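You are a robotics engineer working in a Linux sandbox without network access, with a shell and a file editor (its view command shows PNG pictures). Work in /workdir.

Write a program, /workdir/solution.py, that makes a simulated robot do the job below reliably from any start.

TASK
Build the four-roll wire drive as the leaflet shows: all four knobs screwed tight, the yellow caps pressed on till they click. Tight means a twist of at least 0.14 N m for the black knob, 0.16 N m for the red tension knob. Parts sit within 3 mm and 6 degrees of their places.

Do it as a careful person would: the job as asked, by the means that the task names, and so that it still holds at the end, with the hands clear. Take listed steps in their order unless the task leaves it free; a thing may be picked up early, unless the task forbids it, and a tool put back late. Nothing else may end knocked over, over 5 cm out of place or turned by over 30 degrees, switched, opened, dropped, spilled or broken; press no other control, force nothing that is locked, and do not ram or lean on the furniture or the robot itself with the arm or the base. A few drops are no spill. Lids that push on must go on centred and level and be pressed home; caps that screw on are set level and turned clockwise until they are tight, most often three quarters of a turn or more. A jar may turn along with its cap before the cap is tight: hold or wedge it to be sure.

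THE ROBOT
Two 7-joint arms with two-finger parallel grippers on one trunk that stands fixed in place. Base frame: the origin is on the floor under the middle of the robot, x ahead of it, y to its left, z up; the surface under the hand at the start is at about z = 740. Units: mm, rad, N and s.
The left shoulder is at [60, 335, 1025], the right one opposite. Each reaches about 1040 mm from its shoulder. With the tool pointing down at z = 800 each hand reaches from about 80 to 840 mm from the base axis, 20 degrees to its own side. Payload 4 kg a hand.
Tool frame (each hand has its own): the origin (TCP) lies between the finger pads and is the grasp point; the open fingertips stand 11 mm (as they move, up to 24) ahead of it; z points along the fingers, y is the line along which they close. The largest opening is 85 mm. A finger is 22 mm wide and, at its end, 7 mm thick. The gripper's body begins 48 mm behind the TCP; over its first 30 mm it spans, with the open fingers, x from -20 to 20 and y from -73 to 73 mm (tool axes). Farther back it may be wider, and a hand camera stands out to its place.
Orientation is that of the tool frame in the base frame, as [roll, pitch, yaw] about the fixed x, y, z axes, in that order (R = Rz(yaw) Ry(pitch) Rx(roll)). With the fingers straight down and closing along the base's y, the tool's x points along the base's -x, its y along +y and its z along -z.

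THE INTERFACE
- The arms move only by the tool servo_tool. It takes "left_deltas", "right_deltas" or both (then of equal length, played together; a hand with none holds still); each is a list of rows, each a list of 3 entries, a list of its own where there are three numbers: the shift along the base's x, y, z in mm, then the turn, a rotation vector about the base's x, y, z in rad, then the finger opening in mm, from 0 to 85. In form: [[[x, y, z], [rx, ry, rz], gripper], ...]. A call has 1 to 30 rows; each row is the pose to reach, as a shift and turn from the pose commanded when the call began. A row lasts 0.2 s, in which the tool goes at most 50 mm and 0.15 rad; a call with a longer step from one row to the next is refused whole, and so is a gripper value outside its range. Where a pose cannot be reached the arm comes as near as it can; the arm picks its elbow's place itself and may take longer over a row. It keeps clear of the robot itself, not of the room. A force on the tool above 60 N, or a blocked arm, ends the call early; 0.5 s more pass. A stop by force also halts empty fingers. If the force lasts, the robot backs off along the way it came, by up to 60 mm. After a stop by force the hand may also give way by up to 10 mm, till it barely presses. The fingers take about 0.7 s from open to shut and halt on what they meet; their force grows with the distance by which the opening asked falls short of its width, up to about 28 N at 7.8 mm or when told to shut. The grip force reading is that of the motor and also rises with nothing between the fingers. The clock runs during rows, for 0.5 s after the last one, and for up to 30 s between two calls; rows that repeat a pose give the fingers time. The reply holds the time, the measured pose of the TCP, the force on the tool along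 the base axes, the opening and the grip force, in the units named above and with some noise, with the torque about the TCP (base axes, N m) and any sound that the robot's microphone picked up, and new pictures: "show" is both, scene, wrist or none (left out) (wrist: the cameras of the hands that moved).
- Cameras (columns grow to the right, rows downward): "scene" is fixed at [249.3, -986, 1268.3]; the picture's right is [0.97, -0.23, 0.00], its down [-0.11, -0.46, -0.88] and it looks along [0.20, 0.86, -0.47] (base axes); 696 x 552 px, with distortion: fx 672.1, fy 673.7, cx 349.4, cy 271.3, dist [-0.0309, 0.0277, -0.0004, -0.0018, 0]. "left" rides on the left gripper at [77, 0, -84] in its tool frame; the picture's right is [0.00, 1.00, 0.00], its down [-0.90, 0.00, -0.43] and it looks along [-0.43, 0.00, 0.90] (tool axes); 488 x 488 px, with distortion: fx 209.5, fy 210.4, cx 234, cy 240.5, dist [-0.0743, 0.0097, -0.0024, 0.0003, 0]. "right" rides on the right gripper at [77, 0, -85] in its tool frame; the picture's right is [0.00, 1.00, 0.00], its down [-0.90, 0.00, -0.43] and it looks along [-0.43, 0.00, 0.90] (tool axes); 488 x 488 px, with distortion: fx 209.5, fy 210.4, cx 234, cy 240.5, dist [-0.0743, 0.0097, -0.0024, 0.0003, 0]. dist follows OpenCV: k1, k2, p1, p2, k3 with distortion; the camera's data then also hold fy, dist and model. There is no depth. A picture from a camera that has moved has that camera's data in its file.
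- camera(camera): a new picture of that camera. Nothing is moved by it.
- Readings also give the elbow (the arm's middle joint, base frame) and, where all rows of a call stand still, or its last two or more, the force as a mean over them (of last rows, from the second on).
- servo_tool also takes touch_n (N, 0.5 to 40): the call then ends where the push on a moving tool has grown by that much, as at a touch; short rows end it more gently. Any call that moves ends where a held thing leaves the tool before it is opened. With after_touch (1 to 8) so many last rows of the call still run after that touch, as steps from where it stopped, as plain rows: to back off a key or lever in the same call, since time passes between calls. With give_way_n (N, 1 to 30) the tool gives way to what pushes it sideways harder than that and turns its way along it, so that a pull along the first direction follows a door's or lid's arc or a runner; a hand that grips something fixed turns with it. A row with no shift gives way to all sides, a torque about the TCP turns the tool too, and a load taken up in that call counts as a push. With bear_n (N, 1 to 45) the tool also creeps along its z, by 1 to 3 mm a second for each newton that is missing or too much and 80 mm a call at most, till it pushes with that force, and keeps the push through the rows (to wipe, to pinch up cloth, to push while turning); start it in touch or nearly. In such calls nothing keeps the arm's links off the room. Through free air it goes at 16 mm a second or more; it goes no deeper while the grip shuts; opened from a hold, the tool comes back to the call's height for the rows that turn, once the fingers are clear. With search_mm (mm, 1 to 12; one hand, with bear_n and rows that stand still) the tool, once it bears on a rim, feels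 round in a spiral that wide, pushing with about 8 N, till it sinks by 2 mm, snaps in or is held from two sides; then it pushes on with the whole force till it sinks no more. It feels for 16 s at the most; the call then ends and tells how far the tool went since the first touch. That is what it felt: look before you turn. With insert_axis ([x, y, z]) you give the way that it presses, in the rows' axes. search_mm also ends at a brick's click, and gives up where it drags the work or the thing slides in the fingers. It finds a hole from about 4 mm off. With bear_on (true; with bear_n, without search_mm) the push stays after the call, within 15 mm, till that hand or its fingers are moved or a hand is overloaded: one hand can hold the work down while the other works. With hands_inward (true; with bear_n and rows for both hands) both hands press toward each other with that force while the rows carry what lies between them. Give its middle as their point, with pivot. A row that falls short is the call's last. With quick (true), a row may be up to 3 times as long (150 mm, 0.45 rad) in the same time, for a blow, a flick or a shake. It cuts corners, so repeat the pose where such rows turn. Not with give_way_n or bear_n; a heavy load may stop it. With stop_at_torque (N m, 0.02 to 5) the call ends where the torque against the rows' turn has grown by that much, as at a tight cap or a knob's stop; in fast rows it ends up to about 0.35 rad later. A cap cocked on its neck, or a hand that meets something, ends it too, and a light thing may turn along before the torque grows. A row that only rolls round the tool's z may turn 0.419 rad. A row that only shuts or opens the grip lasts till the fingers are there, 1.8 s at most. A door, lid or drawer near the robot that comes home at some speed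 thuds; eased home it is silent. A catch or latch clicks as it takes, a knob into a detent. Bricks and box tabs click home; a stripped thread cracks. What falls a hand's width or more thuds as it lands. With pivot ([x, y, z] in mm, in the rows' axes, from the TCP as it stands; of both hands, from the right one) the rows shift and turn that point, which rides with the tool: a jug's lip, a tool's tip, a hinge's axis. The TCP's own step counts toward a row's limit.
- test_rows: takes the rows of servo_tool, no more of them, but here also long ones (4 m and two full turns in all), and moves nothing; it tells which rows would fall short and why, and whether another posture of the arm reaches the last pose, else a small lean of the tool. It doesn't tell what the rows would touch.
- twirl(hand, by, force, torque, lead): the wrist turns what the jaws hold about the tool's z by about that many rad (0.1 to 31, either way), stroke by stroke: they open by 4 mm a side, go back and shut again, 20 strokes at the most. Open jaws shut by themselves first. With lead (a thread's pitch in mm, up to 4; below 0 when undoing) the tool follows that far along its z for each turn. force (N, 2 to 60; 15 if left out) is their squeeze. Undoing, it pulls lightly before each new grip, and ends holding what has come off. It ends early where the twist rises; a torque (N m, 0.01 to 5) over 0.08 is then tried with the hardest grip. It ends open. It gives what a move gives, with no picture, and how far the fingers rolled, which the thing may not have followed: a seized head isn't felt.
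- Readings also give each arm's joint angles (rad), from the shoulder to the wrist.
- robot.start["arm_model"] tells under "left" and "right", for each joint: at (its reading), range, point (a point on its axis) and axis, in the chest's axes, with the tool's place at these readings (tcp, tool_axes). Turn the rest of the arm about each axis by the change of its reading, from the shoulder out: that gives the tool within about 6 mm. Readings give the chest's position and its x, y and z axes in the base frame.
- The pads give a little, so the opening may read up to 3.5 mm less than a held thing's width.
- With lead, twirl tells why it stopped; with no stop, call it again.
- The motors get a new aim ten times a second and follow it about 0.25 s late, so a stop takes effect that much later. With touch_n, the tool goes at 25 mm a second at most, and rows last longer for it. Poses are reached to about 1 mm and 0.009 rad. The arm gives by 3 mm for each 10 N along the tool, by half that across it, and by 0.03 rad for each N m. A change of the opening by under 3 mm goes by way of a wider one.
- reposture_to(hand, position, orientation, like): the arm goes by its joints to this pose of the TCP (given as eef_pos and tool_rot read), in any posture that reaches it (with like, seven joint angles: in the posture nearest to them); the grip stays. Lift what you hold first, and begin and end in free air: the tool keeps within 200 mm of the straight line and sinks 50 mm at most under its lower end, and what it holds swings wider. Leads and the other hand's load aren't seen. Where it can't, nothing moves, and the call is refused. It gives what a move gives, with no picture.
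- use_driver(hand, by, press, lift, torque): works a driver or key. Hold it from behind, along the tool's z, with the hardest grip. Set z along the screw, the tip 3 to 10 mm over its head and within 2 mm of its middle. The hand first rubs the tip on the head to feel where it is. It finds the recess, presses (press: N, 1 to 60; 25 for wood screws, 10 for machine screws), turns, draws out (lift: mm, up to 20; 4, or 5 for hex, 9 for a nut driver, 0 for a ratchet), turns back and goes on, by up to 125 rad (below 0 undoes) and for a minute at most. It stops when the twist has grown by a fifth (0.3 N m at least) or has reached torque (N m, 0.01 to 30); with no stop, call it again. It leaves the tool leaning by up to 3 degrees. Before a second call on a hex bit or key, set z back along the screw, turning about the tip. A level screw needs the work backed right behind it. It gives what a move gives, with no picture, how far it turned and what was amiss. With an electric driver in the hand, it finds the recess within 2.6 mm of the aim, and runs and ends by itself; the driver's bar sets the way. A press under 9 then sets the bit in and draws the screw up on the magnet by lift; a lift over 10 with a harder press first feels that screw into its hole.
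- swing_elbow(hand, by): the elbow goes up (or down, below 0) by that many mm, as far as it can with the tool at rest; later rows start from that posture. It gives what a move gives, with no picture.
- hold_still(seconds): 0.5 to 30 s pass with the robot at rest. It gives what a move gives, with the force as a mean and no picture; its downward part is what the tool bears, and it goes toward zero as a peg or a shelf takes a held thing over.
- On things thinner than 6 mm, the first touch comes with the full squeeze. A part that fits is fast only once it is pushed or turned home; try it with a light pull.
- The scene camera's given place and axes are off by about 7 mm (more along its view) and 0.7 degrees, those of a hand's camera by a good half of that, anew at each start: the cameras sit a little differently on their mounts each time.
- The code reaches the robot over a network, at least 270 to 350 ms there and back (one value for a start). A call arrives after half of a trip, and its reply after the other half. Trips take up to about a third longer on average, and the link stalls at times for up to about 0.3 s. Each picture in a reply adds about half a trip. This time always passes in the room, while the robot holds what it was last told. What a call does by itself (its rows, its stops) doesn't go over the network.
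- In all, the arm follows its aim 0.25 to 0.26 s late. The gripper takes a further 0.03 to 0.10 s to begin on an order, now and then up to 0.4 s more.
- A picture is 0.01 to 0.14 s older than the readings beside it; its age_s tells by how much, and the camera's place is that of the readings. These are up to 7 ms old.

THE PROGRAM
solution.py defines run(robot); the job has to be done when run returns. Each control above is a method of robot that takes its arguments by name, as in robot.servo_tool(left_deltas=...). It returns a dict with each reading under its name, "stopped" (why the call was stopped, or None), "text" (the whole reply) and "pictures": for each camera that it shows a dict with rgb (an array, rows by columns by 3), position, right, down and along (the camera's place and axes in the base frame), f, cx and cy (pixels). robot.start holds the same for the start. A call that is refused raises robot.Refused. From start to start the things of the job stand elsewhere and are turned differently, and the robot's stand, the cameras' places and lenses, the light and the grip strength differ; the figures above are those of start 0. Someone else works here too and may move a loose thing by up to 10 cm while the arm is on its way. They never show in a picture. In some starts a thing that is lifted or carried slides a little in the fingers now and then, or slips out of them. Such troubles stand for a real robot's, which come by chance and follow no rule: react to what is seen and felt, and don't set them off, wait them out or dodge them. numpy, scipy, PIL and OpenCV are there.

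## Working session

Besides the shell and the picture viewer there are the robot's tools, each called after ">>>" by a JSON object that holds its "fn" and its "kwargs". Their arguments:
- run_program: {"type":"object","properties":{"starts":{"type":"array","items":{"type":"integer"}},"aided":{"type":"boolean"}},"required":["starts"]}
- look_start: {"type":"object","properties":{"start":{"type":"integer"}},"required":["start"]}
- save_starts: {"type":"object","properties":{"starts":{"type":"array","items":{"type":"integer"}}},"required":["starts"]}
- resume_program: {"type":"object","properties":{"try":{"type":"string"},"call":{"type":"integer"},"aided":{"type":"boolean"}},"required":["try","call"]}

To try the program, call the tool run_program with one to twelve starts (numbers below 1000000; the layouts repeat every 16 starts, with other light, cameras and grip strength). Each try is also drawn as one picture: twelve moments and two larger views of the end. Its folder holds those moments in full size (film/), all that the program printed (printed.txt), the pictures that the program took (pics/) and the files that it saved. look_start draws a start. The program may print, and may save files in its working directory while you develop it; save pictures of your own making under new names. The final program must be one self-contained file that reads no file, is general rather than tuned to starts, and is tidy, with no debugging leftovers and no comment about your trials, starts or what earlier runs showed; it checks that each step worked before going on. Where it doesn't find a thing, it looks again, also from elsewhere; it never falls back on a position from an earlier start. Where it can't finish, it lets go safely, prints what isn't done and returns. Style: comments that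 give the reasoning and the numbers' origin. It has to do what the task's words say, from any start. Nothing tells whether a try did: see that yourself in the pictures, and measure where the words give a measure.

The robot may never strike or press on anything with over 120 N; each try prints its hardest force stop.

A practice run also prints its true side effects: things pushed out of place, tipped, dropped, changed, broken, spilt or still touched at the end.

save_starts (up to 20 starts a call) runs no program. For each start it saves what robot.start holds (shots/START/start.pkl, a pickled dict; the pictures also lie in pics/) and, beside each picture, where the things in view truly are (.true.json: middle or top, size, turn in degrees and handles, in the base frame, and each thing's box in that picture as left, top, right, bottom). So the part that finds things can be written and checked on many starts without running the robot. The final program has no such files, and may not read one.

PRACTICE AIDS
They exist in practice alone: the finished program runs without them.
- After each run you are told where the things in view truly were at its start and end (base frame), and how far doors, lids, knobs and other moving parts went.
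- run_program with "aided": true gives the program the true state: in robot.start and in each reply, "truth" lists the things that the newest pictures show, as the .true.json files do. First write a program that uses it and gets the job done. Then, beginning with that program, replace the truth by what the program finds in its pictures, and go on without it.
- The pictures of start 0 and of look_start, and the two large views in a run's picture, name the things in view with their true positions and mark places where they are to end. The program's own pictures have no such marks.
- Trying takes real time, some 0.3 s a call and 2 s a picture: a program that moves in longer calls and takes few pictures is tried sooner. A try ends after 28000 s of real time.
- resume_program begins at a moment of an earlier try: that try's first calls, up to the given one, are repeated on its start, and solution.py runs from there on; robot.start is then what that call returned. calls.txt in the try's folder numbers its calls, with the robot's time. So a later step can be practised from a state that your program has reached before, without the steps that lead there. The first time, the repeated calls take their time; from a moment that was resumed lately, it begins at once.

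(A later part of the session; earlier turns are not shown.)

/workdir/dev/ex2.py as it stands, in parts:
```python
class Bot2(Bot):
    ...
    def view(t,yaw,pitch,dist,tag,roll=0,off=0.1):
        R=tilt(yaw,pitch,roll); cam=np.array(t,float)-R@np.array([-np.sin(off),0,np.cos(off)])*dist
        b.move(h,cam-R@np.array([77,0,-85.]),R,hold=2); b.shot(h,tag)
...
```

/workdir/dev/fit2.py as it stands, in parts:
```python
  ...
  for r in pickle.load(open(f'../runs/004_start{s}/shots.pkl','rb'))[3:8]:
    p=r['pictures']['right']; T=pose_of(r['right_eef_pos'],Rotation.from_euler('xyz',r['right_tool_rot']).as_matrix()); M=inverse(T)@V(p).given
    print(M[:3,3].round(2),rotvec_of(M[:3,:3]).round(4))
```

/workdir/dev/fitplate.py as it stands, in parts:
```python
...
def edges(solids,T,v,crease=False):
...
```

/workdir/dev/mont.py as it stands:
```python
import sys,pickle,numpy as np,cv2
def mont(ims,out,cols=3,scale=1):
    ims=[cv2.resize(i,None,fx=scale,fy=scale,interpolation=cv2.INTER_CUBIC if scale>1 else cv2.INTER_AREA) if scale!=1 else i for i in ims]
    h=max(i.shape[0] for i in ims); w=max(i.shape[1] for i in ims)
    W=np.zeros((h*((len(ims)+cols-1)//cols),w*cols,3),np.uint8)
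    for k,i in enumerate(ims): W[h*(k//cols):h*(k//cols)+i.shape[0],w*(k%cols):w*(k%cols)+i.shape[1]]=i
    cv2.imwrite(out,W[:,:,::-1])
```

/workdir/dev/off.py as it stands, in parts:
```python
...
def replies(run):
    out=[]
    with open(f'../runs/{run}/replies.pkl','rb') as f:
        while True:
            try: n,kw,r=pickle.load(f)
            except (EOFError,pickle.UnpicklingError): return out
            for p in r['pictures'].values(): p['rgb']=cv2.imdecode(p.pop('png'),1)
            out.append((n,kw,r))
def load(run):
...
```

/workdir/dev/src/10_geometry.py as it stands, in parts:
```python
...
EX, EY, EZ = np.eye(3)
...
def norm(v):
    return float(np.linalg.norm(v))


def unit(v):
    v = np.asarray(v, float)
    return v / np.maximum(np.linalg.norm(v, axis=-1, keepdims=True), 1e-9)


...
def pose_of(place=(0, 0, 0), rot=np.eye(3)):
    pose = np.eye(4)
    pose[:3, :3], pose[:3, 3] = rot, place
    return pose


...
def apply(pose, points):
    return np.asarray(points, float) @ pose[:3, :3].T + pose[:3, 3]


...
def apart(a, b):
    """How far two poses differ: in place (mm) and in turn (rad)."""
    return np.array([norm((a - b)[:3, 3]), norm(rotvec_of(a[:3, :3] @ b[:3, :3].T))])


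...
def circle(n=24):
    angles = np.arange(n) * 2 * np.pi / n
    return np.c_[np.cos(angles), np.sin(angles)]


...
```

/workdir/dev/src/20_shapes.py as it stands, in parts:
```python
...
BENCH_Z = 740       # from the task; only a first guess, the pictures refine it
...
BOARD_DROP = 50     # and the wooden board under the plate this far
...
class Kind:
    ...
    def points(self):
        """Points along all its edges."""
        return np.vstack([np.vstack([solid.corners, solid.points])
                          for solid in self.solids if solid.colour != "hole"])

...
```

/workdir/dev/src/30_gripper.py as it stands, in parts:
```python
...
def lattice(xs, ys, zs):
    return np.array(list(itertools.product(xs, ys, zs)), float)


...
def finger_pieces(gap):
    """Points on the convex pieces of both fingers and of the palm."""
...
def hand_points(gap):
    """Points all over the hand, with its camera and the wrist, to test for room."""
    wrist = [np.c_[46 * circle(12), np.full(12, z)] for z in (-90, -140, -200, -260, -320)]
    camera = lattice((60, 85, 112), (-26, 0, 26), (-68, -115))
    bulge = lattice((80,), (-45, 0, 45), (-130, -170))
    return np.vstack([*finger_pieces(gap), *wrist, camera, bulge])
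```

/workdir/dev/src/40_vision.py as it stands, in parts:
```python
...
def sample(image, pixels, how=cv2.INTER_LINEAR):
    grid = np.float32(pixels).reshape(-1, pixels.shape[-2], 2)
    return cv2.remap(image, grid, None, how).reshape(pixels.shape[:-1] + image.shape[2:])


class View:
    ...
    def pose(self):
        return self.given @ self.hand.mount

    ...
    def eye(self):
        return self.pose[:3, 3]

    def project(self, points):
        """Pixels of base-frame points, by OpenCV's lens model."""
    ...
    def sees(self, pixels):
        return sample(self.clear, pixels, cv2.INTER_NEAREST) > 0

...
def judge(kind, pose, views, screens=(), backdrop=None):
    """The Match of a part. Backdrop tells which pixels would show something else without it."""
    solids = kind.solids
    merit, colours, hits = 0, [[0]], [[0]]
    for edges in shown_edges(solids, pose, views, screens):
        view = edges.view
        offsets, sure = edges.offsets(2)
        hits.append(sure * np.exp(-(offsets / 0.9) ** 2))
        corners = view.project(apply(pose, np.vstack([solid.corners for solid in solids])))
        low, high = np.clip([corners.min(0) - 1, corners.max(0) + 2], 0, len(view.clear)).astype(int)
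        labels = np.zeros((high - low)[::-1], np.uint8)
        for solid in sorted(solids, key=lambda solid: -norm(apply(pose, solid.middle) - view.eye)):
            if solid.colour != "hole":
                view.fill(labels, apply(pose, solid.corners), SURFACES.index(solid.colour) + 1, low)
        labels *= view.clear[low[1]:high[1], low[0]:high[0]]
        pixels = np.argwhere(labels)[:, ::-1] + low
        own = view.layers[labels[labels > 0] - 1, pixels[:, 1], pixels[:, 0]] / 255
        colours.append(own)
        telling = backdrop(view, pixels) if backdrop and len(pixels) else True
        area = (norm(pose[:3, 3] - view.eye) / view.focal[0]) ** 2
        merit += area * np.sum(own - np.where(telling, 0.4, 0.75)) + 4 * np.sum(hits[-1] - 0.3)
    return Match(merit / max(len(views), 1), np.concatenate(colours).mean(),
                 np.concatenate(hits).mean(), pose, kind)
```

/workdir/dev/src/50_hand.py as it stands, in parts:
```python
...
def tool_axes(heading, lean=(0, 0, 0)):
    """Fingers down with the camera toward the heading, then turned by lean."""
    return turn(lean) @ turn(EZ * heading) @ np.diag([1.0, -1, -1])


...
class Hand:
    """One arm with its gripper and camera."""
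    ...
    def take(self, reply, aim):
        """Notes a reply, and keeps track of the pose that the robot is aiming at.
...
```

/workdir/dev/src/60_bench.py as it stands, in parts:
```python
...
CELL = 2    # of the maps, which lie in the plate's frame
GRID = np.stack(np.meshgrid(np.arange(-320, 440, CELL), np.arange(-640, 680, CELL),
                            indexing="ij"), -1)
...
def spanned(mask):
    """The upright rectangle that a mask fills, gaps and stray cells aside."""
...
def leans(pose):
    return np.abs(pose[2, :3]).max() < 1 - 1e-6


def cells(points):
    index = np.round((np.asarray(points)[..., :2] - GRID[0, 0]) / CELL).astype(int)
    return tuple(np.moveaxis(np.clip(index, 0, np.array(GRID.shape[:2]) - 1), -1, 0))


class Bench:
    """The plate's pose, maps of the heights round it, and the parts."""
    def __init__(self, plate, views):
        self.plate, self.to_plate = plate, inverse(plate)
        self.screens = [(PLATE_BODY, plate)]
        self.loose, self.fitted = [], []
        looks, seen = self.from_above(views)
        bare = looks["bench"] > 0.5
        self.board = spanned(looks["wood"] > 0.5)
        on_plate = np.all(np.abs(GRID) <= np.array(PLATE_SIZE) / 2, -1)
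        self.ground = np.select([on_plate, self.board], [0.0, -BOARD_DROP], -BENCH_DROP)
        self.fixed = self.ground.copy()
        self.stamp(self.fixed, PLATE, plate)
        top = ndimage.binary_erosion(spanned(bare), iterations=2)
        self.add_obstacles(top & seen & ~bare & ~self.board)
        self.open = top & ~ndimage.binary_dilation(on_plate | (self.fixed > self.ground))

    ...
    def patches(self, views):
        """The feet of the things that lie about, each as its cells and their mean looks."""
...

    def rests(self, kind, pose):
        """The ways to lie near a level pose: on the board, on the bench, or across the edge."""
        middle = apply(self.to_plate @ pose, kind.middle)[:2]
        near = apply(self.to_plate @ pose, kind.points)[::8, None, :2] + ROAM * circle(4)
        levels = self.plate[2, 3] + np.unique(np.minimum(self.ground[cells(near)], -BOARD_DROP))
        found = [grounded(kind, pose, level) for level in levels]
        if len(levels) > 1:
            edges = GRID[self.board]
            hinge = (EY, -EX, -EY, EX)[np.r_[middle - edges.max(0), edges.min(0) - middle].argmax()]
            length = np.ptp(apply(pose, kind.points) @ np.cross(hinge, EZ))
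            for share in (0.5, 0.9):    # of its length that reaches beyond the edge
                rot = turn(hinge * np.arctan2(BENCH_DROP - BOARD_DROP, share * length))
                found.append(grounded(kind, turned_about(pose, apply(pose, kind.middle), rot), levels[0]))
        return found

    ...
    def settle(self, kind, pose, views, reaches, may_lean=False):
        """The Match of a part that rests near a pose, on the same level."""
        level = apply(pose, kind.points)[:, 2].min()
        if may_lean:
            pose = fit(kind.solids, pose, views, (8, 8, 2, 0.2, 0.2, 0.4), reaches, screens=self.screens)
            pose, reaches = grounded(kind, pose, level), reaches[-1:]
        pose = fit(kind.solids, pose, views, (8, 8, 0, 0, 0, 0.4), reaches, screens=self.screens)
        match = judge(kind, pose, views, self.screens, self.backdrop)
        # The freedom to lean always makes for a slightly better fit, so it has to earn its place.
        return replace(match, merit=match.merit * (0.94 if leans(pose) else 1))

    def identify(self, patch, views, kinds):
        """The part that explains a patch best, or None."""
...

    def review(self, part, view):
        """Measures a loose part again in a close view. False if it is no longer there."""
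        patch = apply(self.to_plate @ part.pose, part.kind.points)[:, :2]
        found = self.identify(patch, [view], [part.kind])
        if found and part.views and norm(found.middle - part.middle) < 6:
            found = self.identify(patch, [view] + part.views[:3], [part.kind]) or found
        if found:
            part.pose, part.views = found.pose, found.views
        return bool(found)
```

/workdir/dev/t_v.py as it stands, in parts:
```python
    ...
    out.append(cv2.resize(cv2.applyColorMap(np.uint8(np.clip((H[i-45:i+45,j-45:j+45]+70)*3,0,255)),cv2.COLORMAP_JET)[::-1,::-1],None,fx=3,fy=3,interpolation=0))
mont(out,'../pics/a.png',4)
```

View /workdir/pics/a.png

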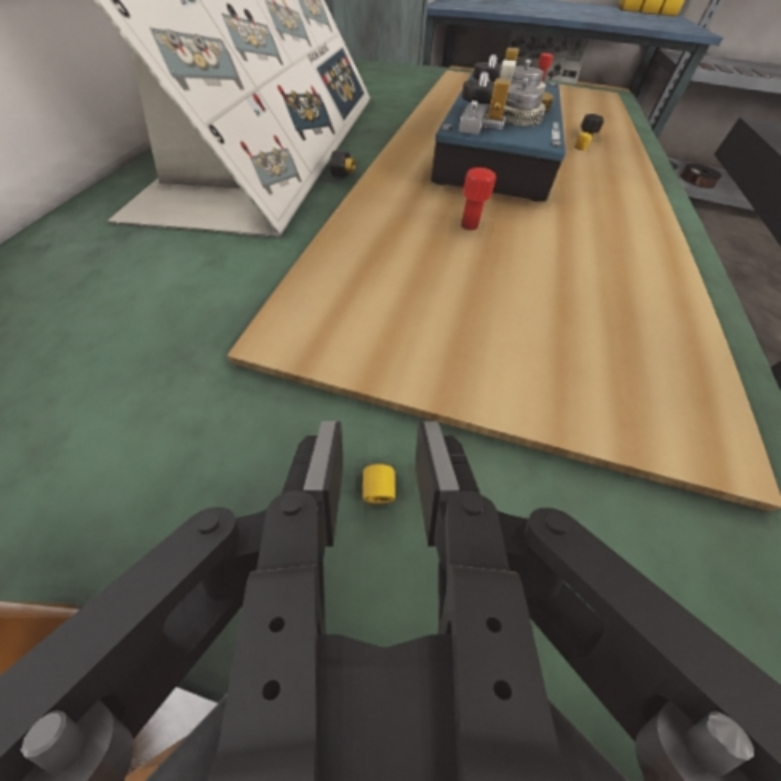

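```bash
cd /workdir; python3 - <<'E'
import json,glob
seen={}
for f in sorted(glob.glob('shots/*/pics/*.true.json')):
    T=json.load(open(f)); T=T if isinstance(T,list) else T.get('things',T)
    for t in T:
        seen.setdefault(t['name'],[]).append((f.split('/')[1],t))
for n,l in seen.items(): print(n,len(l),{k:v for k,v in l[0][1].items() if k not in('name','box')})
E
cat dev/ex5.py | tail -50; ls runs/006_start0; grep -n -i -B3 -A3 twirl runs/006_start*/log.txt | cut -c1-330 | head -50
```

```text
brass pinion 48 {'centre': [378.0, -41.0, 756.0], 'size': [41.0, 41.0, 12.0], 'yaw': 178.0, 'tilt': 0, 'foot_top_z': [750.0, 762.0]}
white wire guide 48 {'centre': [410.0, 99.0, 768.0], 'size': [24.0, 13.0, 36.0], 'yaw': 102.0, 'tilt': 0, 'foot_top_z': [750.0, 786.0]}
white gear 96 {'centre': [589.0, 196.0, 756.0], 'size': [51.0, 51.0, 12.0], 'yaw': 36.0, 'tilt': 0, 'foot_top_z': [750.0, 762.0]}
grooved drive roll 96 {'centre': [372.0, -144.0, 756.0], 'size': [40.0, 40.0, 12.0], 'yaw': 147.0, 'tilt': 0, 'foot_top_z': [750.0, 762.0]}
pressure arm 96 {'centre': [560.0, 310.0, 767.0], 'size': [112.0, 19.0, 34.0], 'yaw': 71.0, 'tilt': 0, 'foot_top_z': [750.0, 784.0]}
black pressure roll 96 {'centre': [274.0, 91.0, 751.0], 'size': [40.0, 40.0, 12.0], 'yaw': -28.0, 'tilt': 17, 'foot_top_z': [738.0, 765.0]}
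brass wire guide 96 {'centre': [372.0, 321.0, 768.0], 'size': [15.0, 13.0, 36.0], 'yaw': -176.0, 'tilt': 0, 'foot_top_z': [750.0, 786.0]}
black knob 96 {'centre': [300.0, 206.0, 762.0], 'size': [27.0, 27.0, 24.0], 'yaw': -150.0, 'tilt': 0, 'foot_top_z': [750.0, 774.0]}
yellow axle cap 48 {'centre': [264.0, -99.0, 748.0], 'size': [16.0, 16.0, 16.0], 'yaw': -125.0, 'tilt': 0, 'foot_top_z': [740.0, 756.0]}
red tension knob 48 {'centre': [330.0, 72.0, 773.0], 'size': [23.0, 23.0, 46.0], 'yaw': 109.0, 'tilt': 0, 'foot_top_z': [750.0, 796.0]}
        if tag!='mv' or b.last['stopped'] or 'reach' in b.last['text']: rep(h,tag,None if p is None else np.array(p,float))
    def fine(h,p,R,**k):
        mv(h,p,R,tag='f0',hold=1); mv(h,p,R,tag='f1',hold=1,**k)
    O=np.array([485,-60,800.])
    def pick(h,xy,z,w,yaw,clear,tag):
        R=tilt(yaw); zz=z+clear+tip(w)
        mv(h,[*xy,905],R,min(85,w+14)); mv(h,[*xy,zz+50],R,show='wrist',tag='pre '+tag)
        mv(h,[*xy,zz],R,v=15,tag='down'); mv(h,g=0,tag='shut'); mv(h,[*xy,905],R)
        return clear+tip(w)
    def over(h,xy,yaw,off,z,tag):
        R=tilt(yaw); mv(h,O+[*xy,105],R); fine(h,O+[*xy,z+off],R,show='wrist'); log[-1]['tag']='held '+tag; return R
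    def release(h,w,tag):
        mv(h,g=w+7,tag='open'); p,R=b.pose(h); mv(h,[p[0],p[1],905],R,tag='placed '+tag,show='wrist')
    def park(h):
        sg=1 if h=='left' else -1
        mv(h,[400,sg*400-50,950],tilt(sg*1.57))
    H=np.pi/2
    park('right'); h='left'
    print(robot.test_rows(left_deltas=[[[0,0,-200],[0,0,1.5],85],[[400,0,-200],[0,0,3],85],[[0,0,-200],[0,0,6],85],[[0,-600,-100],[0,0,3],85]]),file=out)
    print(robot.test_rows(left_deltas=[[[0,0,-200],[0,0,1.5],85]]),file=out)
    black=abs(robot.start['pictures']['scene']['position'][0]-249.3)<0.05
    def seat(R,G,tag):
        mv(h,G-[0,0,2],R,v=4,touch_n=10,tag='insert'); b.rows(h,[[[0,0,0],[0,0,0],0]]*3,bear_n=10,search_mm=4); rep(h,'search',G)
    if black:
        off=pick(h,(589,196),750,51,H,3,'gear'); R=over(h,(-10.35+3,45),H,off,38,'gear'); seat(R,O+[-10.35+3,45,off],'gear'); release(h,51,'gear')
        off=pick(h,(372,-144),750,40,H,3,'roll'); R=over(h,(-10.35,45),H,off,40,'roll'); seat(R,O+[-10.35,45,12+off],'roll'); release(h,40,'roll')
        xy,w,cl,to,z0,zt,tag,tq=((300,206),27,10,(-10.35,45),24,33.5,'knob',0.2)
    else:
        off=pick(h,(560,310),750,19,np.radians(71),3,'arm'); R=over(h,(30.5,58.5),H,off,30,'arm'); seat(R,O+[30.5,58.5,off],'arm'); release(h,17,'arm')
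        xy,w,cl,to,z0,zt,tag,tq=((330,72),23,30,(30.5,104),12,23.5,'red',0.22)
    mv(h,R=tilt(3))
    off=pick(h,xy,750,w,4.9,cl,tag); R=over(h,to,4.9,off,zt+6,tag); G=O+[*to,z0+off]
    mv(h,G,R,v=4,touch_n=5,tag='insert'); b.rows(h,[[[0,0,0],[0,0,0],0]]*4,bear_n=8); rep(h,'bear',G)
    b.rows(h,[[[0,0,0],[0,0,-0.41*i],0] for i in range(1,13)],bear_n=6); rep(h,'first',G)
    b.rows(h,[[[0,0,0],[0,0,0],w+8]]+[[[0,0,0],[0,0,0.41*i],w+8] for i in range(1,13)]); rep(h,'back',G)
    for k in range(10):
        g=w-4.5
        rows=[[[0,0,0],[0,0,0],g]]+[[[0,0,-0.08*i*(k%2)],[0,0,-0.41*i],g] for i in range(1,13)]
        b.rows(h,rows,stop_at_torque=0.1); rep(h,'stroke',G); st=b.last['stopped']
        a=(4.9-(b.last['left_tool_rot'][2]+np.pi)+.3)%(2*np.pi)-.3; n=int(np.ceil(abs(a)/0.41))
        b.rows(h,[[[0,0,0],[0,0,0],w+8]]+[[[0,0,0],[0,0,a*i/n],w+8] for i in range(1,n+1)],**({'quick':True} if k==2 else {})); rep(h,'back',G)
        print([(t['centre'],t['yaw']) for t in b.last.get('truth',[]) if 'knob' in t['name'] and t['centre'][2]>800],file=out)
        if st and k>3: break
    for k in range(2):
        b.rows(h,[[[0,0,0],[0,0,0],0]]+[[[0,0,0],[0,0,-0.04*i],0] for i in range(1,29)],stop_at_torque=0.2); rep(h,'tighten',G)
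        b.last=robot.hold_still(seconds=0.5); rep(h,'still',G)
        b.rows(h,[[[0,0,0],[0,0,0],w+8]]); rep(h,'open',G)
    b.last=robot.twirl(hand=h,by=3,force=15,torque=tq,lead=1.25); rep(h,'twirl',G)
    release(h,w,tag)
    pickle.dump(log,open('shots.pkl','wb'))
calls.txt
film
film.png
log.txt
pics
printed.txt
shots.pkl
solution.py
runs/006_start0/log.txt-54-169.4 367 l tighten ('err', [0.9, -1.6, -0.4]) F [0.6, -0.2, 0.2] T [-0.01, 0.02, -0.15] g 27.2 27.7 ["left joints allow a turn about the tool's z of: [6.109, -1.396]", 'stopped in row 4 (left hand): the torque grew by the amount asked; the commanded pose is now the measured one'] yaw 1.698 j [1.061, -
runs/006_start0/log.txt-55-170.8 373 l still ('err', [0.9, -1.6, -0.4]) F [0.9, 0.0, 0.0] T [0.04, 0.09, -0.14] g 27.2 27.7  yaw 1.698 j [1.061, -1.773]
runs/006_start0/log.txt-56-172.1 376 l open ('err', [0.9, -1.6, -0.4]) F [-0.1, 0.0, 0.0] T [-0.03, 0.0, -0.02] g 35.1 0.2 ["left joints allow a turn about the tool's z of: [6.109, -1.396]"] yaw 1.709 j [1.063, -1.78]
runs/006_start0/log.txt:57:183.4 404 l twirl ('err', [0.9, -1.5, -0.2]) F [-1.1, -0.3, -1.0] T [0.01, 0.0, 0.0] g 40.8 0.0 ['fingers rolled: 0.035', 'strokes: 2'] yaw 1.653 j [1.042, -1.737]
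runs/006_start0/log.txt-58-184.7 406 l open [475.5 -16.5 857.7] F [0.2, -0.7, -0.4] T [0.01, 0.0, -0.02] g 34.0 0.0 ["left joints allow a turn about the tool's z of: [6.109, -1.396]"] yaw 1.653 j [1.042, -1.737]
runs/006_start0/log.txt-59-186.0 408 l placed knob ('err', [-0.6, 1.1, 0.6]) F [0.9, 0.1, 0.8] T [-0.04, -0.01, 0.01] g 34.0 0.1 ["left joints allow a turn about the tool's z of: [6.109, -1.396]"] yaw 1.653 j [1.072, -1.778]
--
runs/006_start32/log.txt-48-171.1 359 l tighten ('err', [-0.2, 0.5, 0.8]) F [0.7, 0.9, 0.1] T [-0.01, 0.0, -0.12] g 23.0 42.4 ["left joints allow a turn about the tool's z of: [5.934, -1.745]", 'stopped in row 4 (left hand): the torque grew by the amount asked; the commanded pose is now the measured one'] yaw 1.534 j [1.054, -1.
runs/006_start32/log.txt-49-172.5 364 l still ('err', [-0.2, 0.5, 0.8]) F [0.1, 0.5, 0.0] T [0.01, -0.03, -0.08] g 23.0 42.9  yaw 1.538 j [1.054, -1.484]
runs/006_start32/log.txt-50-173.7 367 l open ('err', [-0.3, 0.5, 0.8]) F [0.1, 0.1, 0.1] T [-0.02, -0.01, -0.06] g 31.1 0.0 ["left joints allow a turn about the tool's z of: [5.934, -1.745]"] yaw 1.538 j [1.054, -1.484]
runs/006_start32/log.txt:51:185.0 392 l twirl ('err', [-0.2, 0.5, 1.2]) F [0.7, 0.0, -0.2] T [0.01, 0.01, 0.0] g 33.3 0.0 ['fingers rolled: 0.017', 'strokes: 2'] yaw 1.468 j [1.028, -1.429]
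runs/006_start32/log.txt-52-186.6 395 l open [515.3  44.5 867.4] F [0.0, 0.3, 0.8] T [-0.04, 0.02, 0.01] g 30.1 0.0 ["left joints allow a turn about the tool's z of: [5.76, -1.745]"] yaw 1.468 j [1.028, -1.429]
runs/006_start32/log.txt-53-187.7 397 l placed red ('err', [1.8, -0.8, 0.1]) F [0.4, -0.8, -0.3] T [0.02, 0.02, -0.01] g 30.1 0.0 ["left joints allow a turn about the tool's z of: [5.76, -1.745]"] yaw 1.468 j [1.049, -1.468]
```

```bash
cd /workdir; python3 - <<'E'
import pickle
for s in (0,32):
    L=pickle.load(open(f'runs/006_start{s}/shots.pkl','rb'))
    print([t for t in L[-1]['truth'] if 'knob' in t['name']][:2])
E
for s in 0 32; do tail -22 runs/006_start$s/log.txt | sed 's/\["left joints allow[^]]*\]"//; s/the commanded pose.*one//; s/j \[.*//' | cut -c1-220; done; tail -5 runs/006_start0/calls.txt; cat runs/008_start15/printed.txt; ls runs/008_start15/film; python3 -c "
import cv2; print(cv2.imread('runs/008_start13/film.png').shape)"
```

```text
[{'name': 'black knob', 'centre': [475.0, -15.0, 836.0], 'size': [27.0, 27.0, 24.0], 'yaw': -152.0, 'tilt': 0, 'foot_top_z': [824.0, 848.0]}, {'name': 'red tension knob', 'centre': [330.0, 72.0, 773.0], 'size': [23.0, 23.0, 46.0], 'yaw': 109.0, 'tilt': 0, 'foot_top_z': [750.0, 796.0]}]
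[{'name': 'black knob', 'centre': [300.0, 206.0, 762.0], 'size': [27.0, 27.0, 24.0], 'yaw': -150.0, 'tilt': 0, 'foot_top_z': [750.0, 774.0]}, {'name': 'red tension knob', 'centre': [515.0, 45.0, 835.0], 'size': [23.0, 23.0, 46.0], 'yaw': -154.0, 'tilt': 0, 'foot_top_z': [812.0, 858.0]}]
[([475.0, -15.0, 839.0], 164.0)]
128.7 279 l stroke ('err', [0.8, 0.0, 1.2]) F [-1.4, 2.1, 0.3] T [0.03, -0.03, 0.01] g 27.2 12.9 ] yaw 3.124 
133.8 284 l back ('err', [-0.6, -0.9, 1.6]) F [0.2, -0.7, -0.4] T [-0.02, -0.04, -0.02] g 35.2 0.1 ] yaw 1.765 
[([475.0, -15.0, 839.0], -116.0)]
139.0 304 l stroke ('err', [-0.0, 0.1, 0.1]) F [-3.3, -0.6, 0.5] T [0.07, 0.06, 0.01] g 26.9 13.8 ] yaw 3.116 
144.3 309 l back ('err', [-0.5, 0.4, 0.5]) F [0.8, -0.3, 0.1] T [-0.01, 0.03, 0.0] g 35.2 0.0 ] yaw 1.774 
[([475.0, -15.0, 838.0], -39.0)]
149.5 324 l stroke ('err', [-0.6, -0.1, -0.2]) F [-3.2, 0.7, 0.8] T [0.03, 0.09, 0.04] g 26.1 10.3 ] yaw 3.124 
154.7 330 l back ('err', [-0.6, -0.5, 1.0]) F [0.3, 0.1, -0.4] T [-0.01, 0.03, 0.01] g 35.1 0.1 ] yaw 1.768 
[([475.0, -15.0, 837.0], 44.0)]
158.9 344 l stroke ('err', [0.1, -0.8, 0.1]) F [0.6, -1.2, 0.6] T [-0.02, 0.16, -0.15] g 26.6 13.1 , 'stopped in row 10 (left hand): the torque grew by the amount asked; '] yaw -1.607 
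162.9 349 l back ('err', [-0.1, -1.9, -0.4]) F [0.7, 0.3, -0.2] T [0.0, 0.01, -0.02] g 34.8 0.1 ] yaw 1.768 
[([475.0, -15.0, 837.0], -141.0)]
164.7 354 l tighten ('err', [0.9, -1.6, -0.4]) F [1.2, 1.1, -0.8] T [-0.01, 0.0, -0.14] g 27.2 27.9 , 'stopped in row 4 (left hand): the torque grew by the amount asked; '] yaw 1.728 
166.0 359 l still ('err', [0.9, -1.6, -0.4]) F [0.6, 0.6, 0.3] T [0.03, -0.01, 0.0] g 27.2 28.0  yaw 1.728 
167.7 362 l open ('err', [0.9, -1.6, -0.4]) F [0.7, 0.0, -0.6] T [0.02, 0.02, 0.01] g 35.2 0.1 ] yaw 1.728 
169.4 367 l tighten ('err', [0.9, -1.6, -0.4]) F [0.6, -0.2, 0.2] T [-0.01, 0.02, -0.15] g 27.2 27.7 , 'stopped in row 4 (left hand): the torque grew by the amount asked; '] yaw 1.698 
170.8 373 l still ('err', [0.9, -1.6, -0.4]) F [0.9, 0.0, 0.0] T [0.04, 0.09, -0.14] g 27.2 27.7  yaw 1.698 
172.1 376 l open ('err', [0.9, -1.6, -0.4]) F [-0.1, 0.0, 0.0] T [-0.03, 0.0, -0.02] g 35.1 0.2 ] yaw 1.709 
183.4 404 l twirl ('err', [0.9, -1.5, -0.2]) F [-1.1, -0.3, -1.0] T [0.01, 0.0, 0.0] g 40.8 0.0 ['fingers rolled: 0.035', 'strokes: 2'] yaw 1.653 
184.7 406 l open [475.5 -16.5 857.7] F [0.2, -0.7, -0.4] T [0.01, 0.0, -0.02] g 34.0 0.0 ] yaw 1.653 
186.0 408 l placed knob ('err', [-0.6, 1.1, 0.6]) F [0.9, 0.1, 0.8] T [-0.04, -0.01, 0.01] g 34.0 0.1 ] yaw 1.653 
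[([516.0, 44.0, 838.0], 140.0)]
127.1 269 l stroke ('err', [0.3, 0.5, 2.8]) F [0.1, 0.1, 2.4] T [-0.02, 0.0, -0.02] g 22.5 12.7 ] yaw 3.126 
132.2 276 l back ('err', [0.5, -0.7, 2.9]) F [1.0, -0.4, 0.4] T [-0.03, 0.04, 0.01] g 30.5 0.0 ] yaw 1.768 
[([516.0, 44.0, 837.0], -141.0)]
138.1 295 l stroke ('err', [1.3, 0.4, 1.6]) F [1.0, -0.7, 2.4] T [-0.04, 0.0, -0.01] g 22.6 12.5 ] yaw 3.121 
143.4 302 l back ('err', [0.0, -0.8, 0.9]) F [0.9, 0.7, -0.8] T [0.02, 0.03, -0.01] g 30.8 0.0 ] yaw 1.761 
[([516.0, 44.0, 836.0], -63.0)]
149.3 315 l stroke ('err', [0.4, 0.5, -0.1]) F [-1.6, 0.6, -2.5] T [0.06, 0.0, -0.01] g 23.0 13.0 ] yaw 3.121 
155.3 321 l back ('err', [-1.0, 0.4, 0.7]) F [0.1, -0.4, 0.0] T [-0.01, 0.0, 0.03] g 30.8 0.2 ] yaw 1.761 
[([515.0, 45.0, 835.0], 15.0)]
159.0 331 l stroke ('err', [0.2, -0.2, 0.7]) F [-0.3, 0.4, -0.3] T [0.0, 0.04, -0.03] g 22.6 12.3 , 'stopped in row 9 (left hand): the torque grew by the amount asked; '] yaw -0.953 
162.5 337 l back ('err', [0.4, 0.2, 1.2]) F [0.8, 0.4, -0.5] T [-0.02, 0.04, 0.0] g 30.8 0.1 ] yaw 1.763 
[([515.0, 45.0, 835.0], -136.0)]
166.5 346 l tighten ('err', [-0.2, 0.5, 0.7]) F [-0.6, 0.3, 0.4] T [-0.02, -0.04, -0.03] g 22.6 42.8 , 'stopped in row 7 (left hand): the torque grew by the amount asked; '] yaw 1.557 
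167.9 351 l still ('err', [-0.2, 0.5, 0.7]) F [-0.3, 1.0, 0.0] T [0.0, 0.01, -0.06] g 22.6 42.6  yaw 1.56 
169.2 354 l open ('err', [-0.2, 0.5, 0.7]) F [0.7, 0.3, -0.3] T [0.03, 0.0, -0.04] g 31.2 0.0 ] yaw 1.56 
171.1 359 l tighten ('err', [-0.2, 0.5, 0.8]) F [0.7, 0.9, 0.1] T [-0.01, 0.0, -0.12] g 23.0 42.4 , 'stopped in row 4 (left hand): the torque grew by the amount asked; '] yaw 1.534 
172.5 364 l still ('err', [-0.2, 0.5, 0.8]) F [0.1, 0.5, 0.0] T [0.01, -0.03, -0.08] g 23.0 42.9  yaw 1.538 
173.7 367 l open ('err', [-0.3, 0.5, 0.8]) F [0.1, 0.1, 0.1] T [-0.02, -0.01, -0.06] g 31.1 0.0 ] yaw 1.538 
185.0 392 l twirl ('err', [-0.2, 0.5, 1.2]) F [0.7, 0.0, -0.2] T [0.01, 0.01, 0.0] g 33.3 0.0 ['fingers rolled: 0.017', 'strokes: 2'] yaw 1.468 
186.6 395 l open [515.3  44.5 867.4] F [0.0, 0.3, 0.8] T [-0.04, 0.02, 0.01] g 30.1 0.0 ] yaw 1.468 
187.7 397 l placed red ('err', [1.8, -0.8, 0.1]) F [0.4, -0.8, -0.3] T [0.02, 0.02, -0.01] g 30.1 0.0 ] yaw 1.468 
59 170.8 s hold_still
60 172.1 s servo_tool
61 183.4 s twirl
62 184.7 s servo_tool
63 186.0 s servo_tool
brass pinion: it is no longer where it was seen
00_0s.png
01_41s.png
02_62s.png
03_86s.png
04_120s.png
05_159s.png
06_191s.png
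07_242s.png
08_292s.png
09_369s.png
10_438s.png
11_526s.png
(1000, 1280, 3)
```

View /workdir/runs/008_start15/film.png

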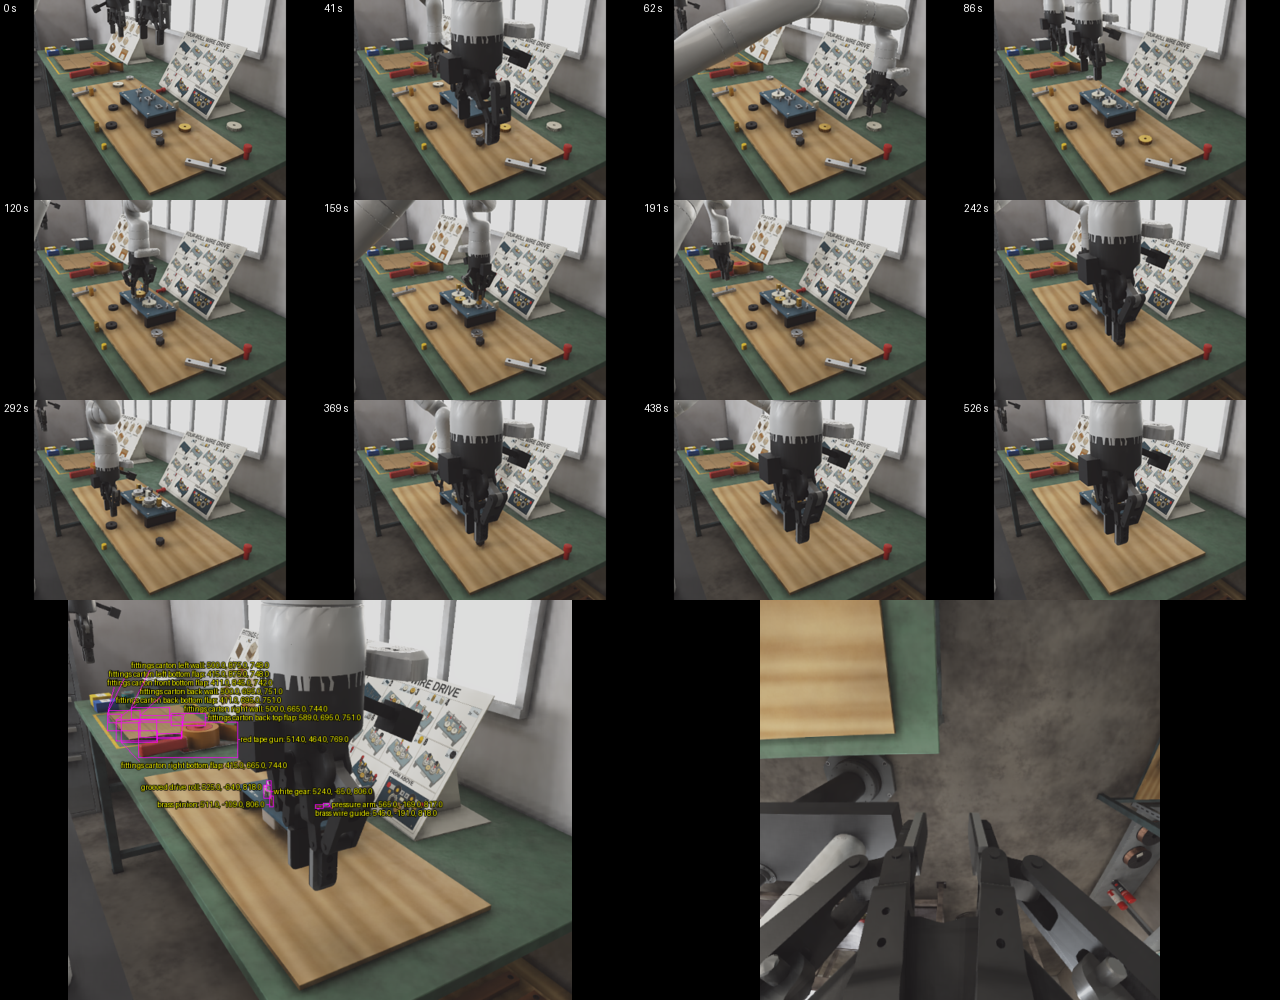

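```bash
cd /workdir/dev; cat > t_a.py <<'E'
from off import *
R=[r for r in replies('008_start15') if r[0]!='note']
p=R[0][2]['pictures']['scene']
im=cv2.imread('../runs/008_start15/film/11_526s.png'); print(im.shape,p['rgb'].shape)
A=np.array([p['right'],p['down'],p['along']])
T=pose_of((300,-600,1000),tool_axes(0))
def pr(P): return cv2.projectPoints((apply(T,P)-p['position'])@A.T,np.zeros(3),np.zeros(3),np.array([[p['f'],0,p['cx']],[0,p['fy'],p['cy']],[0,0,1]]),np.array(p['dist']))[0][:,0]*im.shape[1]/p['rgb'].shape[1]
sc=2; big=cv2.resize(im,None,fx=sc,fy=sc,interpolation=cv2.INTER_CUBIC)
for u in pr(hand_points(31)[-78:]): cv2.circle(big,tuple((u*sc).astype(int)),2,(0,255,0),-1)
for u in pr(lattice((-45,-80),(-25,25),(-100,-150))): cv2.circle(big,tuple((u*sc).astype(int)),3,(0,0,255),-1)
cv2.imwrite('../pics/a.png',big[:820,400:1100])
E
python3 t_a.py
```

```text
(400, 640, 3) (552, 696, 3)
```

View /workdir/pics/a.png

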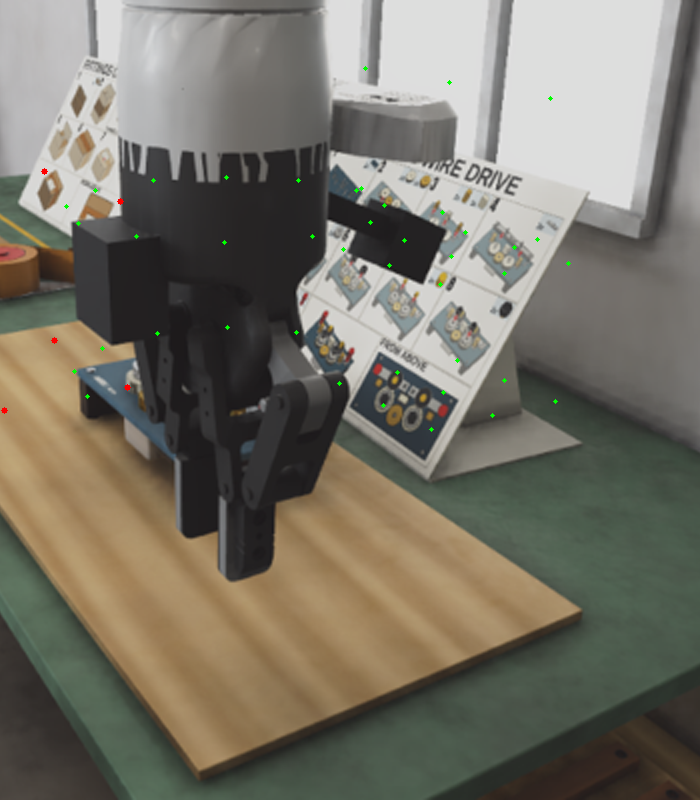

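```bash
cd /workdir/dev; cat > t_a.py <<'E'
from off import *
out=[]
for run in ('008_start15','008_start9'):
    R=[r for r in replies(run) if r[0]!='note']
    p=R[0][2]['pictures']['scene']; im=p['rgb'][...,::-1]
    A=np.array([p['right'],p['down'],p['along']])
    T=pose_of(R[0][2]['right_eef_pos'],tool_axes(0))
    def pr(P): return cv2.projectPoints((apply(T,P)-p['position'])@A.T,np.zeros(3),np.zeros(3),np.array([[p['f'],0,p['cx']],[0,p['fy'],p['cy']],[0,0,1]]),np.array(p['dist']))[0][:,0]
    sc=3; big=cv2.resize(im,None,fx=sc,fy=sc,interpolation=cv2.INTER_CUBIC)
    big=np.uint8(255*(big/255)**0.6)
    for u in pr(np.vstack([hand_points(85)[-24:],lattice((-11,11),(-50,50),(11,))])): cv2.circle(big,tuple((u*sc).astype(int)),2,(0,255,0),-1)
    for u in pr(lattice((-66,),(-20,20),(-52,-120))): cv2.circle(big,tuple((u*sc).astype(int)),2,(0,0,255),-1)
    c=(pr([[0,0,-80]])[0]*sc).astype(int); big=np.pad(big,((300,0),(0,0),(0,0))); out.append(big[c[1]+40:c[1]+560,c[0]-240:c[0]+300])
cv2.imwrite('../pics/a.png',np.hstack(out))
E
python3 t_a.py
```

```text
(no output)
```

View /workdir/pics/a.png

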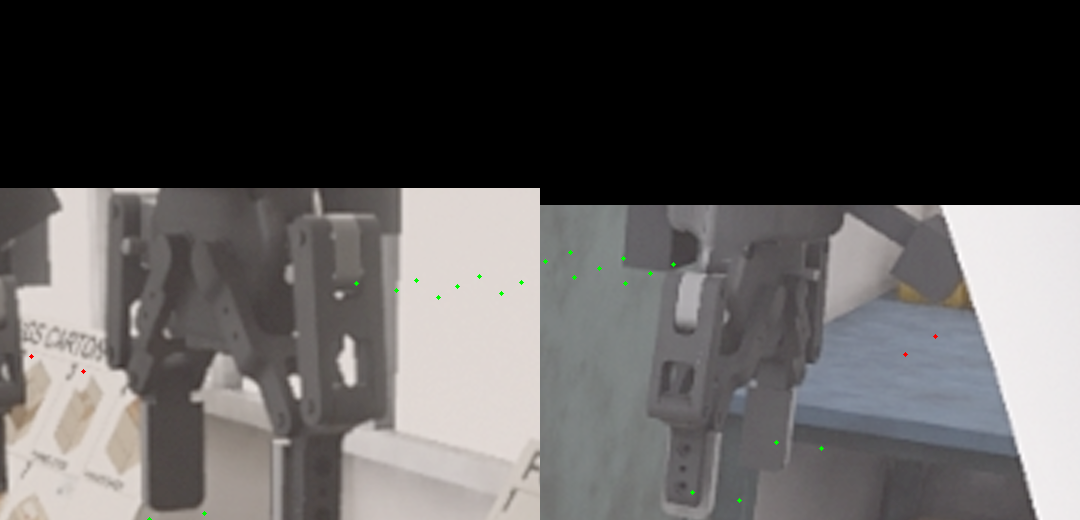

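```bash
cd /workdir/dev; python3 - <<'E'
import re
def sub(f,a,b):
    s=open(f).read(); assert s.count(a)==1,(f,a,s.count(a)); open(f,'w').write(s.replace(a,b))
sub('src/30_gripper.py','''    bulge = lattice((80,), (-45, 0, 45), (-130, -170))
    return np.vstack([*finger_pieces(gap), *wrist, camera, bulge])''','''    bulge = lattice((85,), (-45, 0, 45), (-130, -170))
    box = lattice((-64,), (-20, 0, 20), (-72, -105, -135))      # opposite the camera
    return np.vstack([*finger_pieces(gap), *wrist, camera, bulge, box])''')
sub('src/40_vision.py','''        area = (norm(pose[:3, 3] - view.eye) / view.focal[0]) ** 2
''','''        area = ((view.eye[2] - BENCH_Z) / view.focal[0]) ** 2      # of a pixel
''')
sub('src/60_bench.py','''        self.board = spanned(looks["wood"] > 0.5)
''','''        self.board = spanned(looks["wood"] > 0.5)
        self.corners = GRID[self.board].min(0) - CELL / 2, GRID[self.board].max(0) + CELL / 2
''')
sub('src/60_bench.py','''    def rests(self, kind, pose):''','''    def beyond(self, points):
        """How far points in the plate's frame lie beyond each of the board's four edges."""
        low, high = self.corners
        return np.concatenate([points[..., :2] - high, low - points[..., :2]], -1)

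    def supported(self, kind, pose):
        """Whether a part can lie so, if the board's edges are known to 3 mm."""
        local = apply(self.to_plate @ pose, kind.points)
        beyond, height = self.beyond(local).max(1), local[:, 2] + BOARD_DROP
        if np.any((beyond < -3) & (height < -2)):
            return False
        if leans(pose):
            return np.any((beyond < 3) & (height < 2))
        return height.min() < -2 or beyond.mean() < 3

    def rests(self, kind, pose):''')
sub('src/60_bench.py','''        middle = apply(self.to_plate @ pose, kind.middle)[:2]
''','''        middle = apply(self.to_plate @ pose, kind.middle)
''')
sub('src/60_bench.py','''            edges = GRID[self.board]
            hinge = (EY, -EX, -EY, EX)[np.r_[middle - edges.max(0), edges.min(0) - middle].argmax()]
''','''            hinge = (EY, -EX, -EY, EX)[self.beyond(middle).argmax()]
''')
sub('src/60_bench.py','''        return replace(match, merit=match.merit * (0.94 if leans(pose) else 1))
''','''        doubt = 0.06 * leans(pose) + 0.15 * (not self.supported(kind, pose))
        return replace(match, merit=match.merit * (1 - doubt))
''')
s=open('src/60_bench.py').read()
i=s.index('    def review(self')
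s=s[:i]+'''    def review(self, part, view):
        """Measures a loose part again in a close view. False if it is no longer there.

        One view tells little about height, so that comes from all views together.
        """
        patch = apply(self.to_plate @ part.pose, part.kind.points)[:, :2]
        found = self.identify(patch, [view] + part.views[:3], [part.kind])
        if not found:
            return False
        match = self.settle(part.kind, found.pose, [view], (5, 3, 2))
        self.best = match  # DEV
        if not match.good or apart(match.pose, found.pose)[0] > 3:
            return False
        part.pose, part.views = match.pose, found.views
        return True


'''
open('src/60_bench.py','w').write(s)
E
cat > ed.py <<'E'
def sub(f,a,b):
    import glob
    f=glob.glob(f'/workdir/dev/src/{f}*')[0]
    s=open(f).read(); assert s.count(a)==1,(f,a,s.count(a)); open(f,'w').write(s.replace(a,b))
E
cat >> off.py <<'E'
def replay(run):
    """Yields (tag, note dict, latest view) with calibrated hands."""
    R=replies(run); robot=types.SimpleNamespace(start=R[0][2]); hands=[Hand(robot,n) for n in ('left','right')]; views=[]; out=[]; n=0
    for name,kw,r in R[1:]:
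        if name=='note':
            if kw=='bench':
                for h,(a,b) in zip(hands,r['cams']): h.mount,h.gain=a,b
            out.append((kw,r,list(views))); continue
        n+=1
        new=[]
        for h in hands:
            if h.name in r['pictures']:
                h.take(r,h.aim); h.view.call=n; h.view.truth=r.get('truth'); new.append(h.view)
        views+=sorted(new,key=lambda v:-v.eye[2] if len(out) else 0)
    return hands,out
E
(python3 t_det.py 007_start{0,1,2,3,4,5} 008_start{4,9} > o1.txt 2>&1 & python3 t_det.py 007_start{6,7,8,9,10,11} 008_start{13,15} > o2.txt 2>&1; wait); cat o1.txt o2.txt | sed 's/np.float64//g; s/  */ /g' | cut -c1-200
```

```text
== 007_start0 [485.02 -59.52 799.93] 0.0005 foot [ -0.12 179.75 -280.57 148.59]
 counts [0, 0, 0, 0, 0, 0, 0, 0, 0, 0] err [ 0.23 0.57 -0.12] [0.27 0.32 0.27] t 1.5 1.0 15.2
== 007_start1 [ 535.47 -109.5 799.93] 0.0011 foot [ -0.04 200.3 -276.33 152.41]
 counts [0, 0, 0, 0, 0, 0, 0, 0, 0, 0] err [ 0.66 0.26 -0.06] [0.22 0.29 0.05] t 1.3 0.8 13.2
== 007_start2 [585.73 40.74 799.92] 0.0009 foot [ -0.06 201.66 -132.69 294.1 ]
 pressure arm [ 706. -345. 767.] ('pressure arm', array([ 1.6, 0.6, -0.1]), 'tilt', 0, 'dyaw', 0) tilt 0 sc 1894 0.90 0.77 None next ('pressure arm', 1748, 0) 3
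 counts [0, 0, 0, 0, 0, 0, 0, 0, 0, 0] err [ 1.03 0.64 -0.07] [0.35 0.22 0.03] t 1.2 0.6 10.0
== 007_start3 [ 534.58 -159.21 800.17] 0.0010 foot [ -0.09 191.93 -280.65 145.42]
 counts [0, 0, 0, 0, 0, 0, 0, 0, 0, 0] err [-0.28 0.5 0.14] [0.3 0.27 0.13] t 1.0 0.8 11.8
== 007_start4 [584.45 39.66 800.04] -0.0009 foot [ 0.11 190.84 -163.31 263.39]
 none [ 153. -205.] 28 4 [('yellow axle cap', -4, (0.27), (0.48))]
 counts [0, 0, 0, 0, 0, 0, 0, 0, 0, 0] err [-0.18 -0.4 0.12] [0.38 0.42 0.28] t 1.2 0.9 14.9
== 007_start5 [435.08 -9.01 800.18] 0.0006 foot [ 0. 192. -278. 148.]
 grooved drive roll [ 407. -431. 746.] ('grooved drive roll', array([0.7, 1.5, 0.2]), 'tilt', 0, 'dyaw', 0) tilt 0 sc 939 0.84 0.76 None next ('white wire guide', 465, 90) 4
 counts [0, 0, 0, 0, 0, 0, 0, 0, 0, 0] err [0.3 0.99 0.2 ] [0.26 0.24 0.3 ] t 1.3 0.8 17.0
== 008_start4 [584.47 39.62 799.95] -0.0006 foot [ 0.11 190.21 -162.71 263.78]
 none [ -7.81 557.83] 3602 3 []
 none [ 0.66 616.93] 1191 3 []
 black knob [ 746. -165. 754.] ('black knob', array([-1.3, -0.4, 1.3]), 'tilt', 90, 'dyaw', 0) tilt 90 sc 485 0.77 0.67 None next None 3
 counts [0, 0, 0, 0, 0, 0, 0, 0, 0, 0] err [-0.32 -0.44 0.12] [0.36 0.47 0.37] t 1.3 0.7 17.3
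== 008_start9 [534.55 -10.13 799.67] -0.0002 foot [ 0.02 216.07 -235.81 188.38]
 none [-25.88 558.59] 3033 4 []
 none [ 2.89 618.44] 1337 3 []
 black pressure roll [660. 567. 759.] - tilt 90 sc 306 0.60 0.36 None next ('brass pinion', 162, 92) 1
 counts [0, 0, 0, 0, 0, 0, 1, 0, 0, 0] err [-0.23 -0.33 -0.33] [0.21 0.16 0. ] t 1.4 0.7 17.0
== 007_start6 [434.75 -9.3 800.14] 0.0016 foot [ -0.06 200.89 -140.01 284.78]
 black knob [ 586. -258. 752.] ('black knob', array([-1.4, 1. , 0.1]), 'tilt', 0, 'dyaw', 0) tilt 0 sc 402 0.83 0.49 None next None 3
 counts [0, 0, 0, 0, 0, 0, 0, 0, 0, 0] err [-0.04 0.54 0.13] [0.49 0.22 0.05] t 1.5 0.9 13.6
== 007_start7 [435.34 39.71 800.04] -0.0009 foot [ 0.03 173.86 -185.75 242.82]
 counts [0, 0, 0, 0, 0, 0, 0, 0, 0, 0] err [ 0.63 -0.37 0.09] [0.29 0.29 0.18] t 1.2 0.9 12.1
== 007_start8 [ 434.7 -160.01 800.07] -0.0001 foot [ 0.05 175.56 -249.81 176.86]
 counts [0, 0, 0, 0, 0, 0, 0, 0, 0, 0] err [-0.24 0.05 0.07] [0.32 0.21 0. ] t 1.2 0.6 11.2
== 007_start9 [534.54 -10.12 800. ] -0.0001 foot [ 0.02 216.56 -237.82 188.3 ]
 counts [0, 0, 0, 0, 0, 0, 0, 0, 0, 0] err [-0.26 -0.36 0. ] [0.21 0.18 0. ] t 1.2 1.0 16.5
== 007_start10 [435.19 39.56 799.37] -0.0003 foot [ -0.02 185.06 -287.91 138.39]
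 counts [0, 0, 0, 0, 0, 0, 0, 0, 0, 0] err [ 0.36 -0.5 -0.58] [0.12 0.28 0.18] t 1.1 0.8 13.2
== 007_start11 [ 484.9 -109.3 799.98] 0.0007 foot [ 0.02 200.11 -250.25 173.94]
 counts [0, 0, 0, 0, 0, 0, 0, 0, 0, 0] err [-0.04 0.68 0.03] [0.36 0.27 0.12] t 1.3 0.9 10.9
== 008_start13 [584.08 -59.57 800.28] 0.0003 foot [ -0.13 201.07 -199.7 226. ]
 none [ -4.98 571.47] 4977 3 []
 yellow axle cap [599. 379. 748.] ('yellow axle cap', array([-1.6, 0.7, 0.3]), 'tilt', 88, 'dyaw', 0) tilt 90 sc 232 0.81 0.61 None next ('yellow axle cap', 232, 90) 3
 counts [0, 0, 0, 0, 0, 0, 0, 0, 0, 0] err [-0.83 0.42 0.29] [0.27 0.17 0.21] t 1.2 0.9 11.5
== 008_start15 [ 534.99 -110.14 799.79] 0.0002 foot [ 0.07 184.82 -152.22 273.42]
 none [ -3.16 572.54] 4713 3 []
 counts [0, 0, 0, 0, 0, 0, 0, 0, 0, 0] err [ 0.19 -0.27 -0.16] [0.31 0.28 0.17] t 1.3 0.7 12.3
```

```bash
cd /workdir/dev; cat > t_m.py <<'E'
from off import *
out=[]
for run in sys.argv[1:]:
    hands,notes=replay(run); _,n,views=notes[0]
    B=Bench(n['plate'],views)
    pts=apply(B.plate,np.dstack([GRID,np.full(GRID.shape[:2],-48)])); tot=0;w=1e-6
    for v in views:
        px=v.project(pts); st=unit(v.eye-pts)[...,2]; k=(v.sees(px)&(st>.55))*st**4
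        tot=tot+k[...,None]*sample(v.picture['rgb'],px); w=w+k
    im=np.uint8(tot/w[...,None])
    for m,c in ((B.open,(0,255,0)),(B.fixed>B.ground,(255,0,0))):
        im[m&~ndimage.binary_erosion(m)]=c
    for p,_ in B.patches(views):
        m=np.zeros(im.shape[:2],bool); m[cells(p)]=1; im[m&~ndimage.binary_erosion(m)]=(255,0,255)
    out.append(im[::-1,::-1])
mont(out,'../pics/a.png',2)
E
python3 t_m.py 008_start{4,9,13,15}
```

```text
(no output)
```

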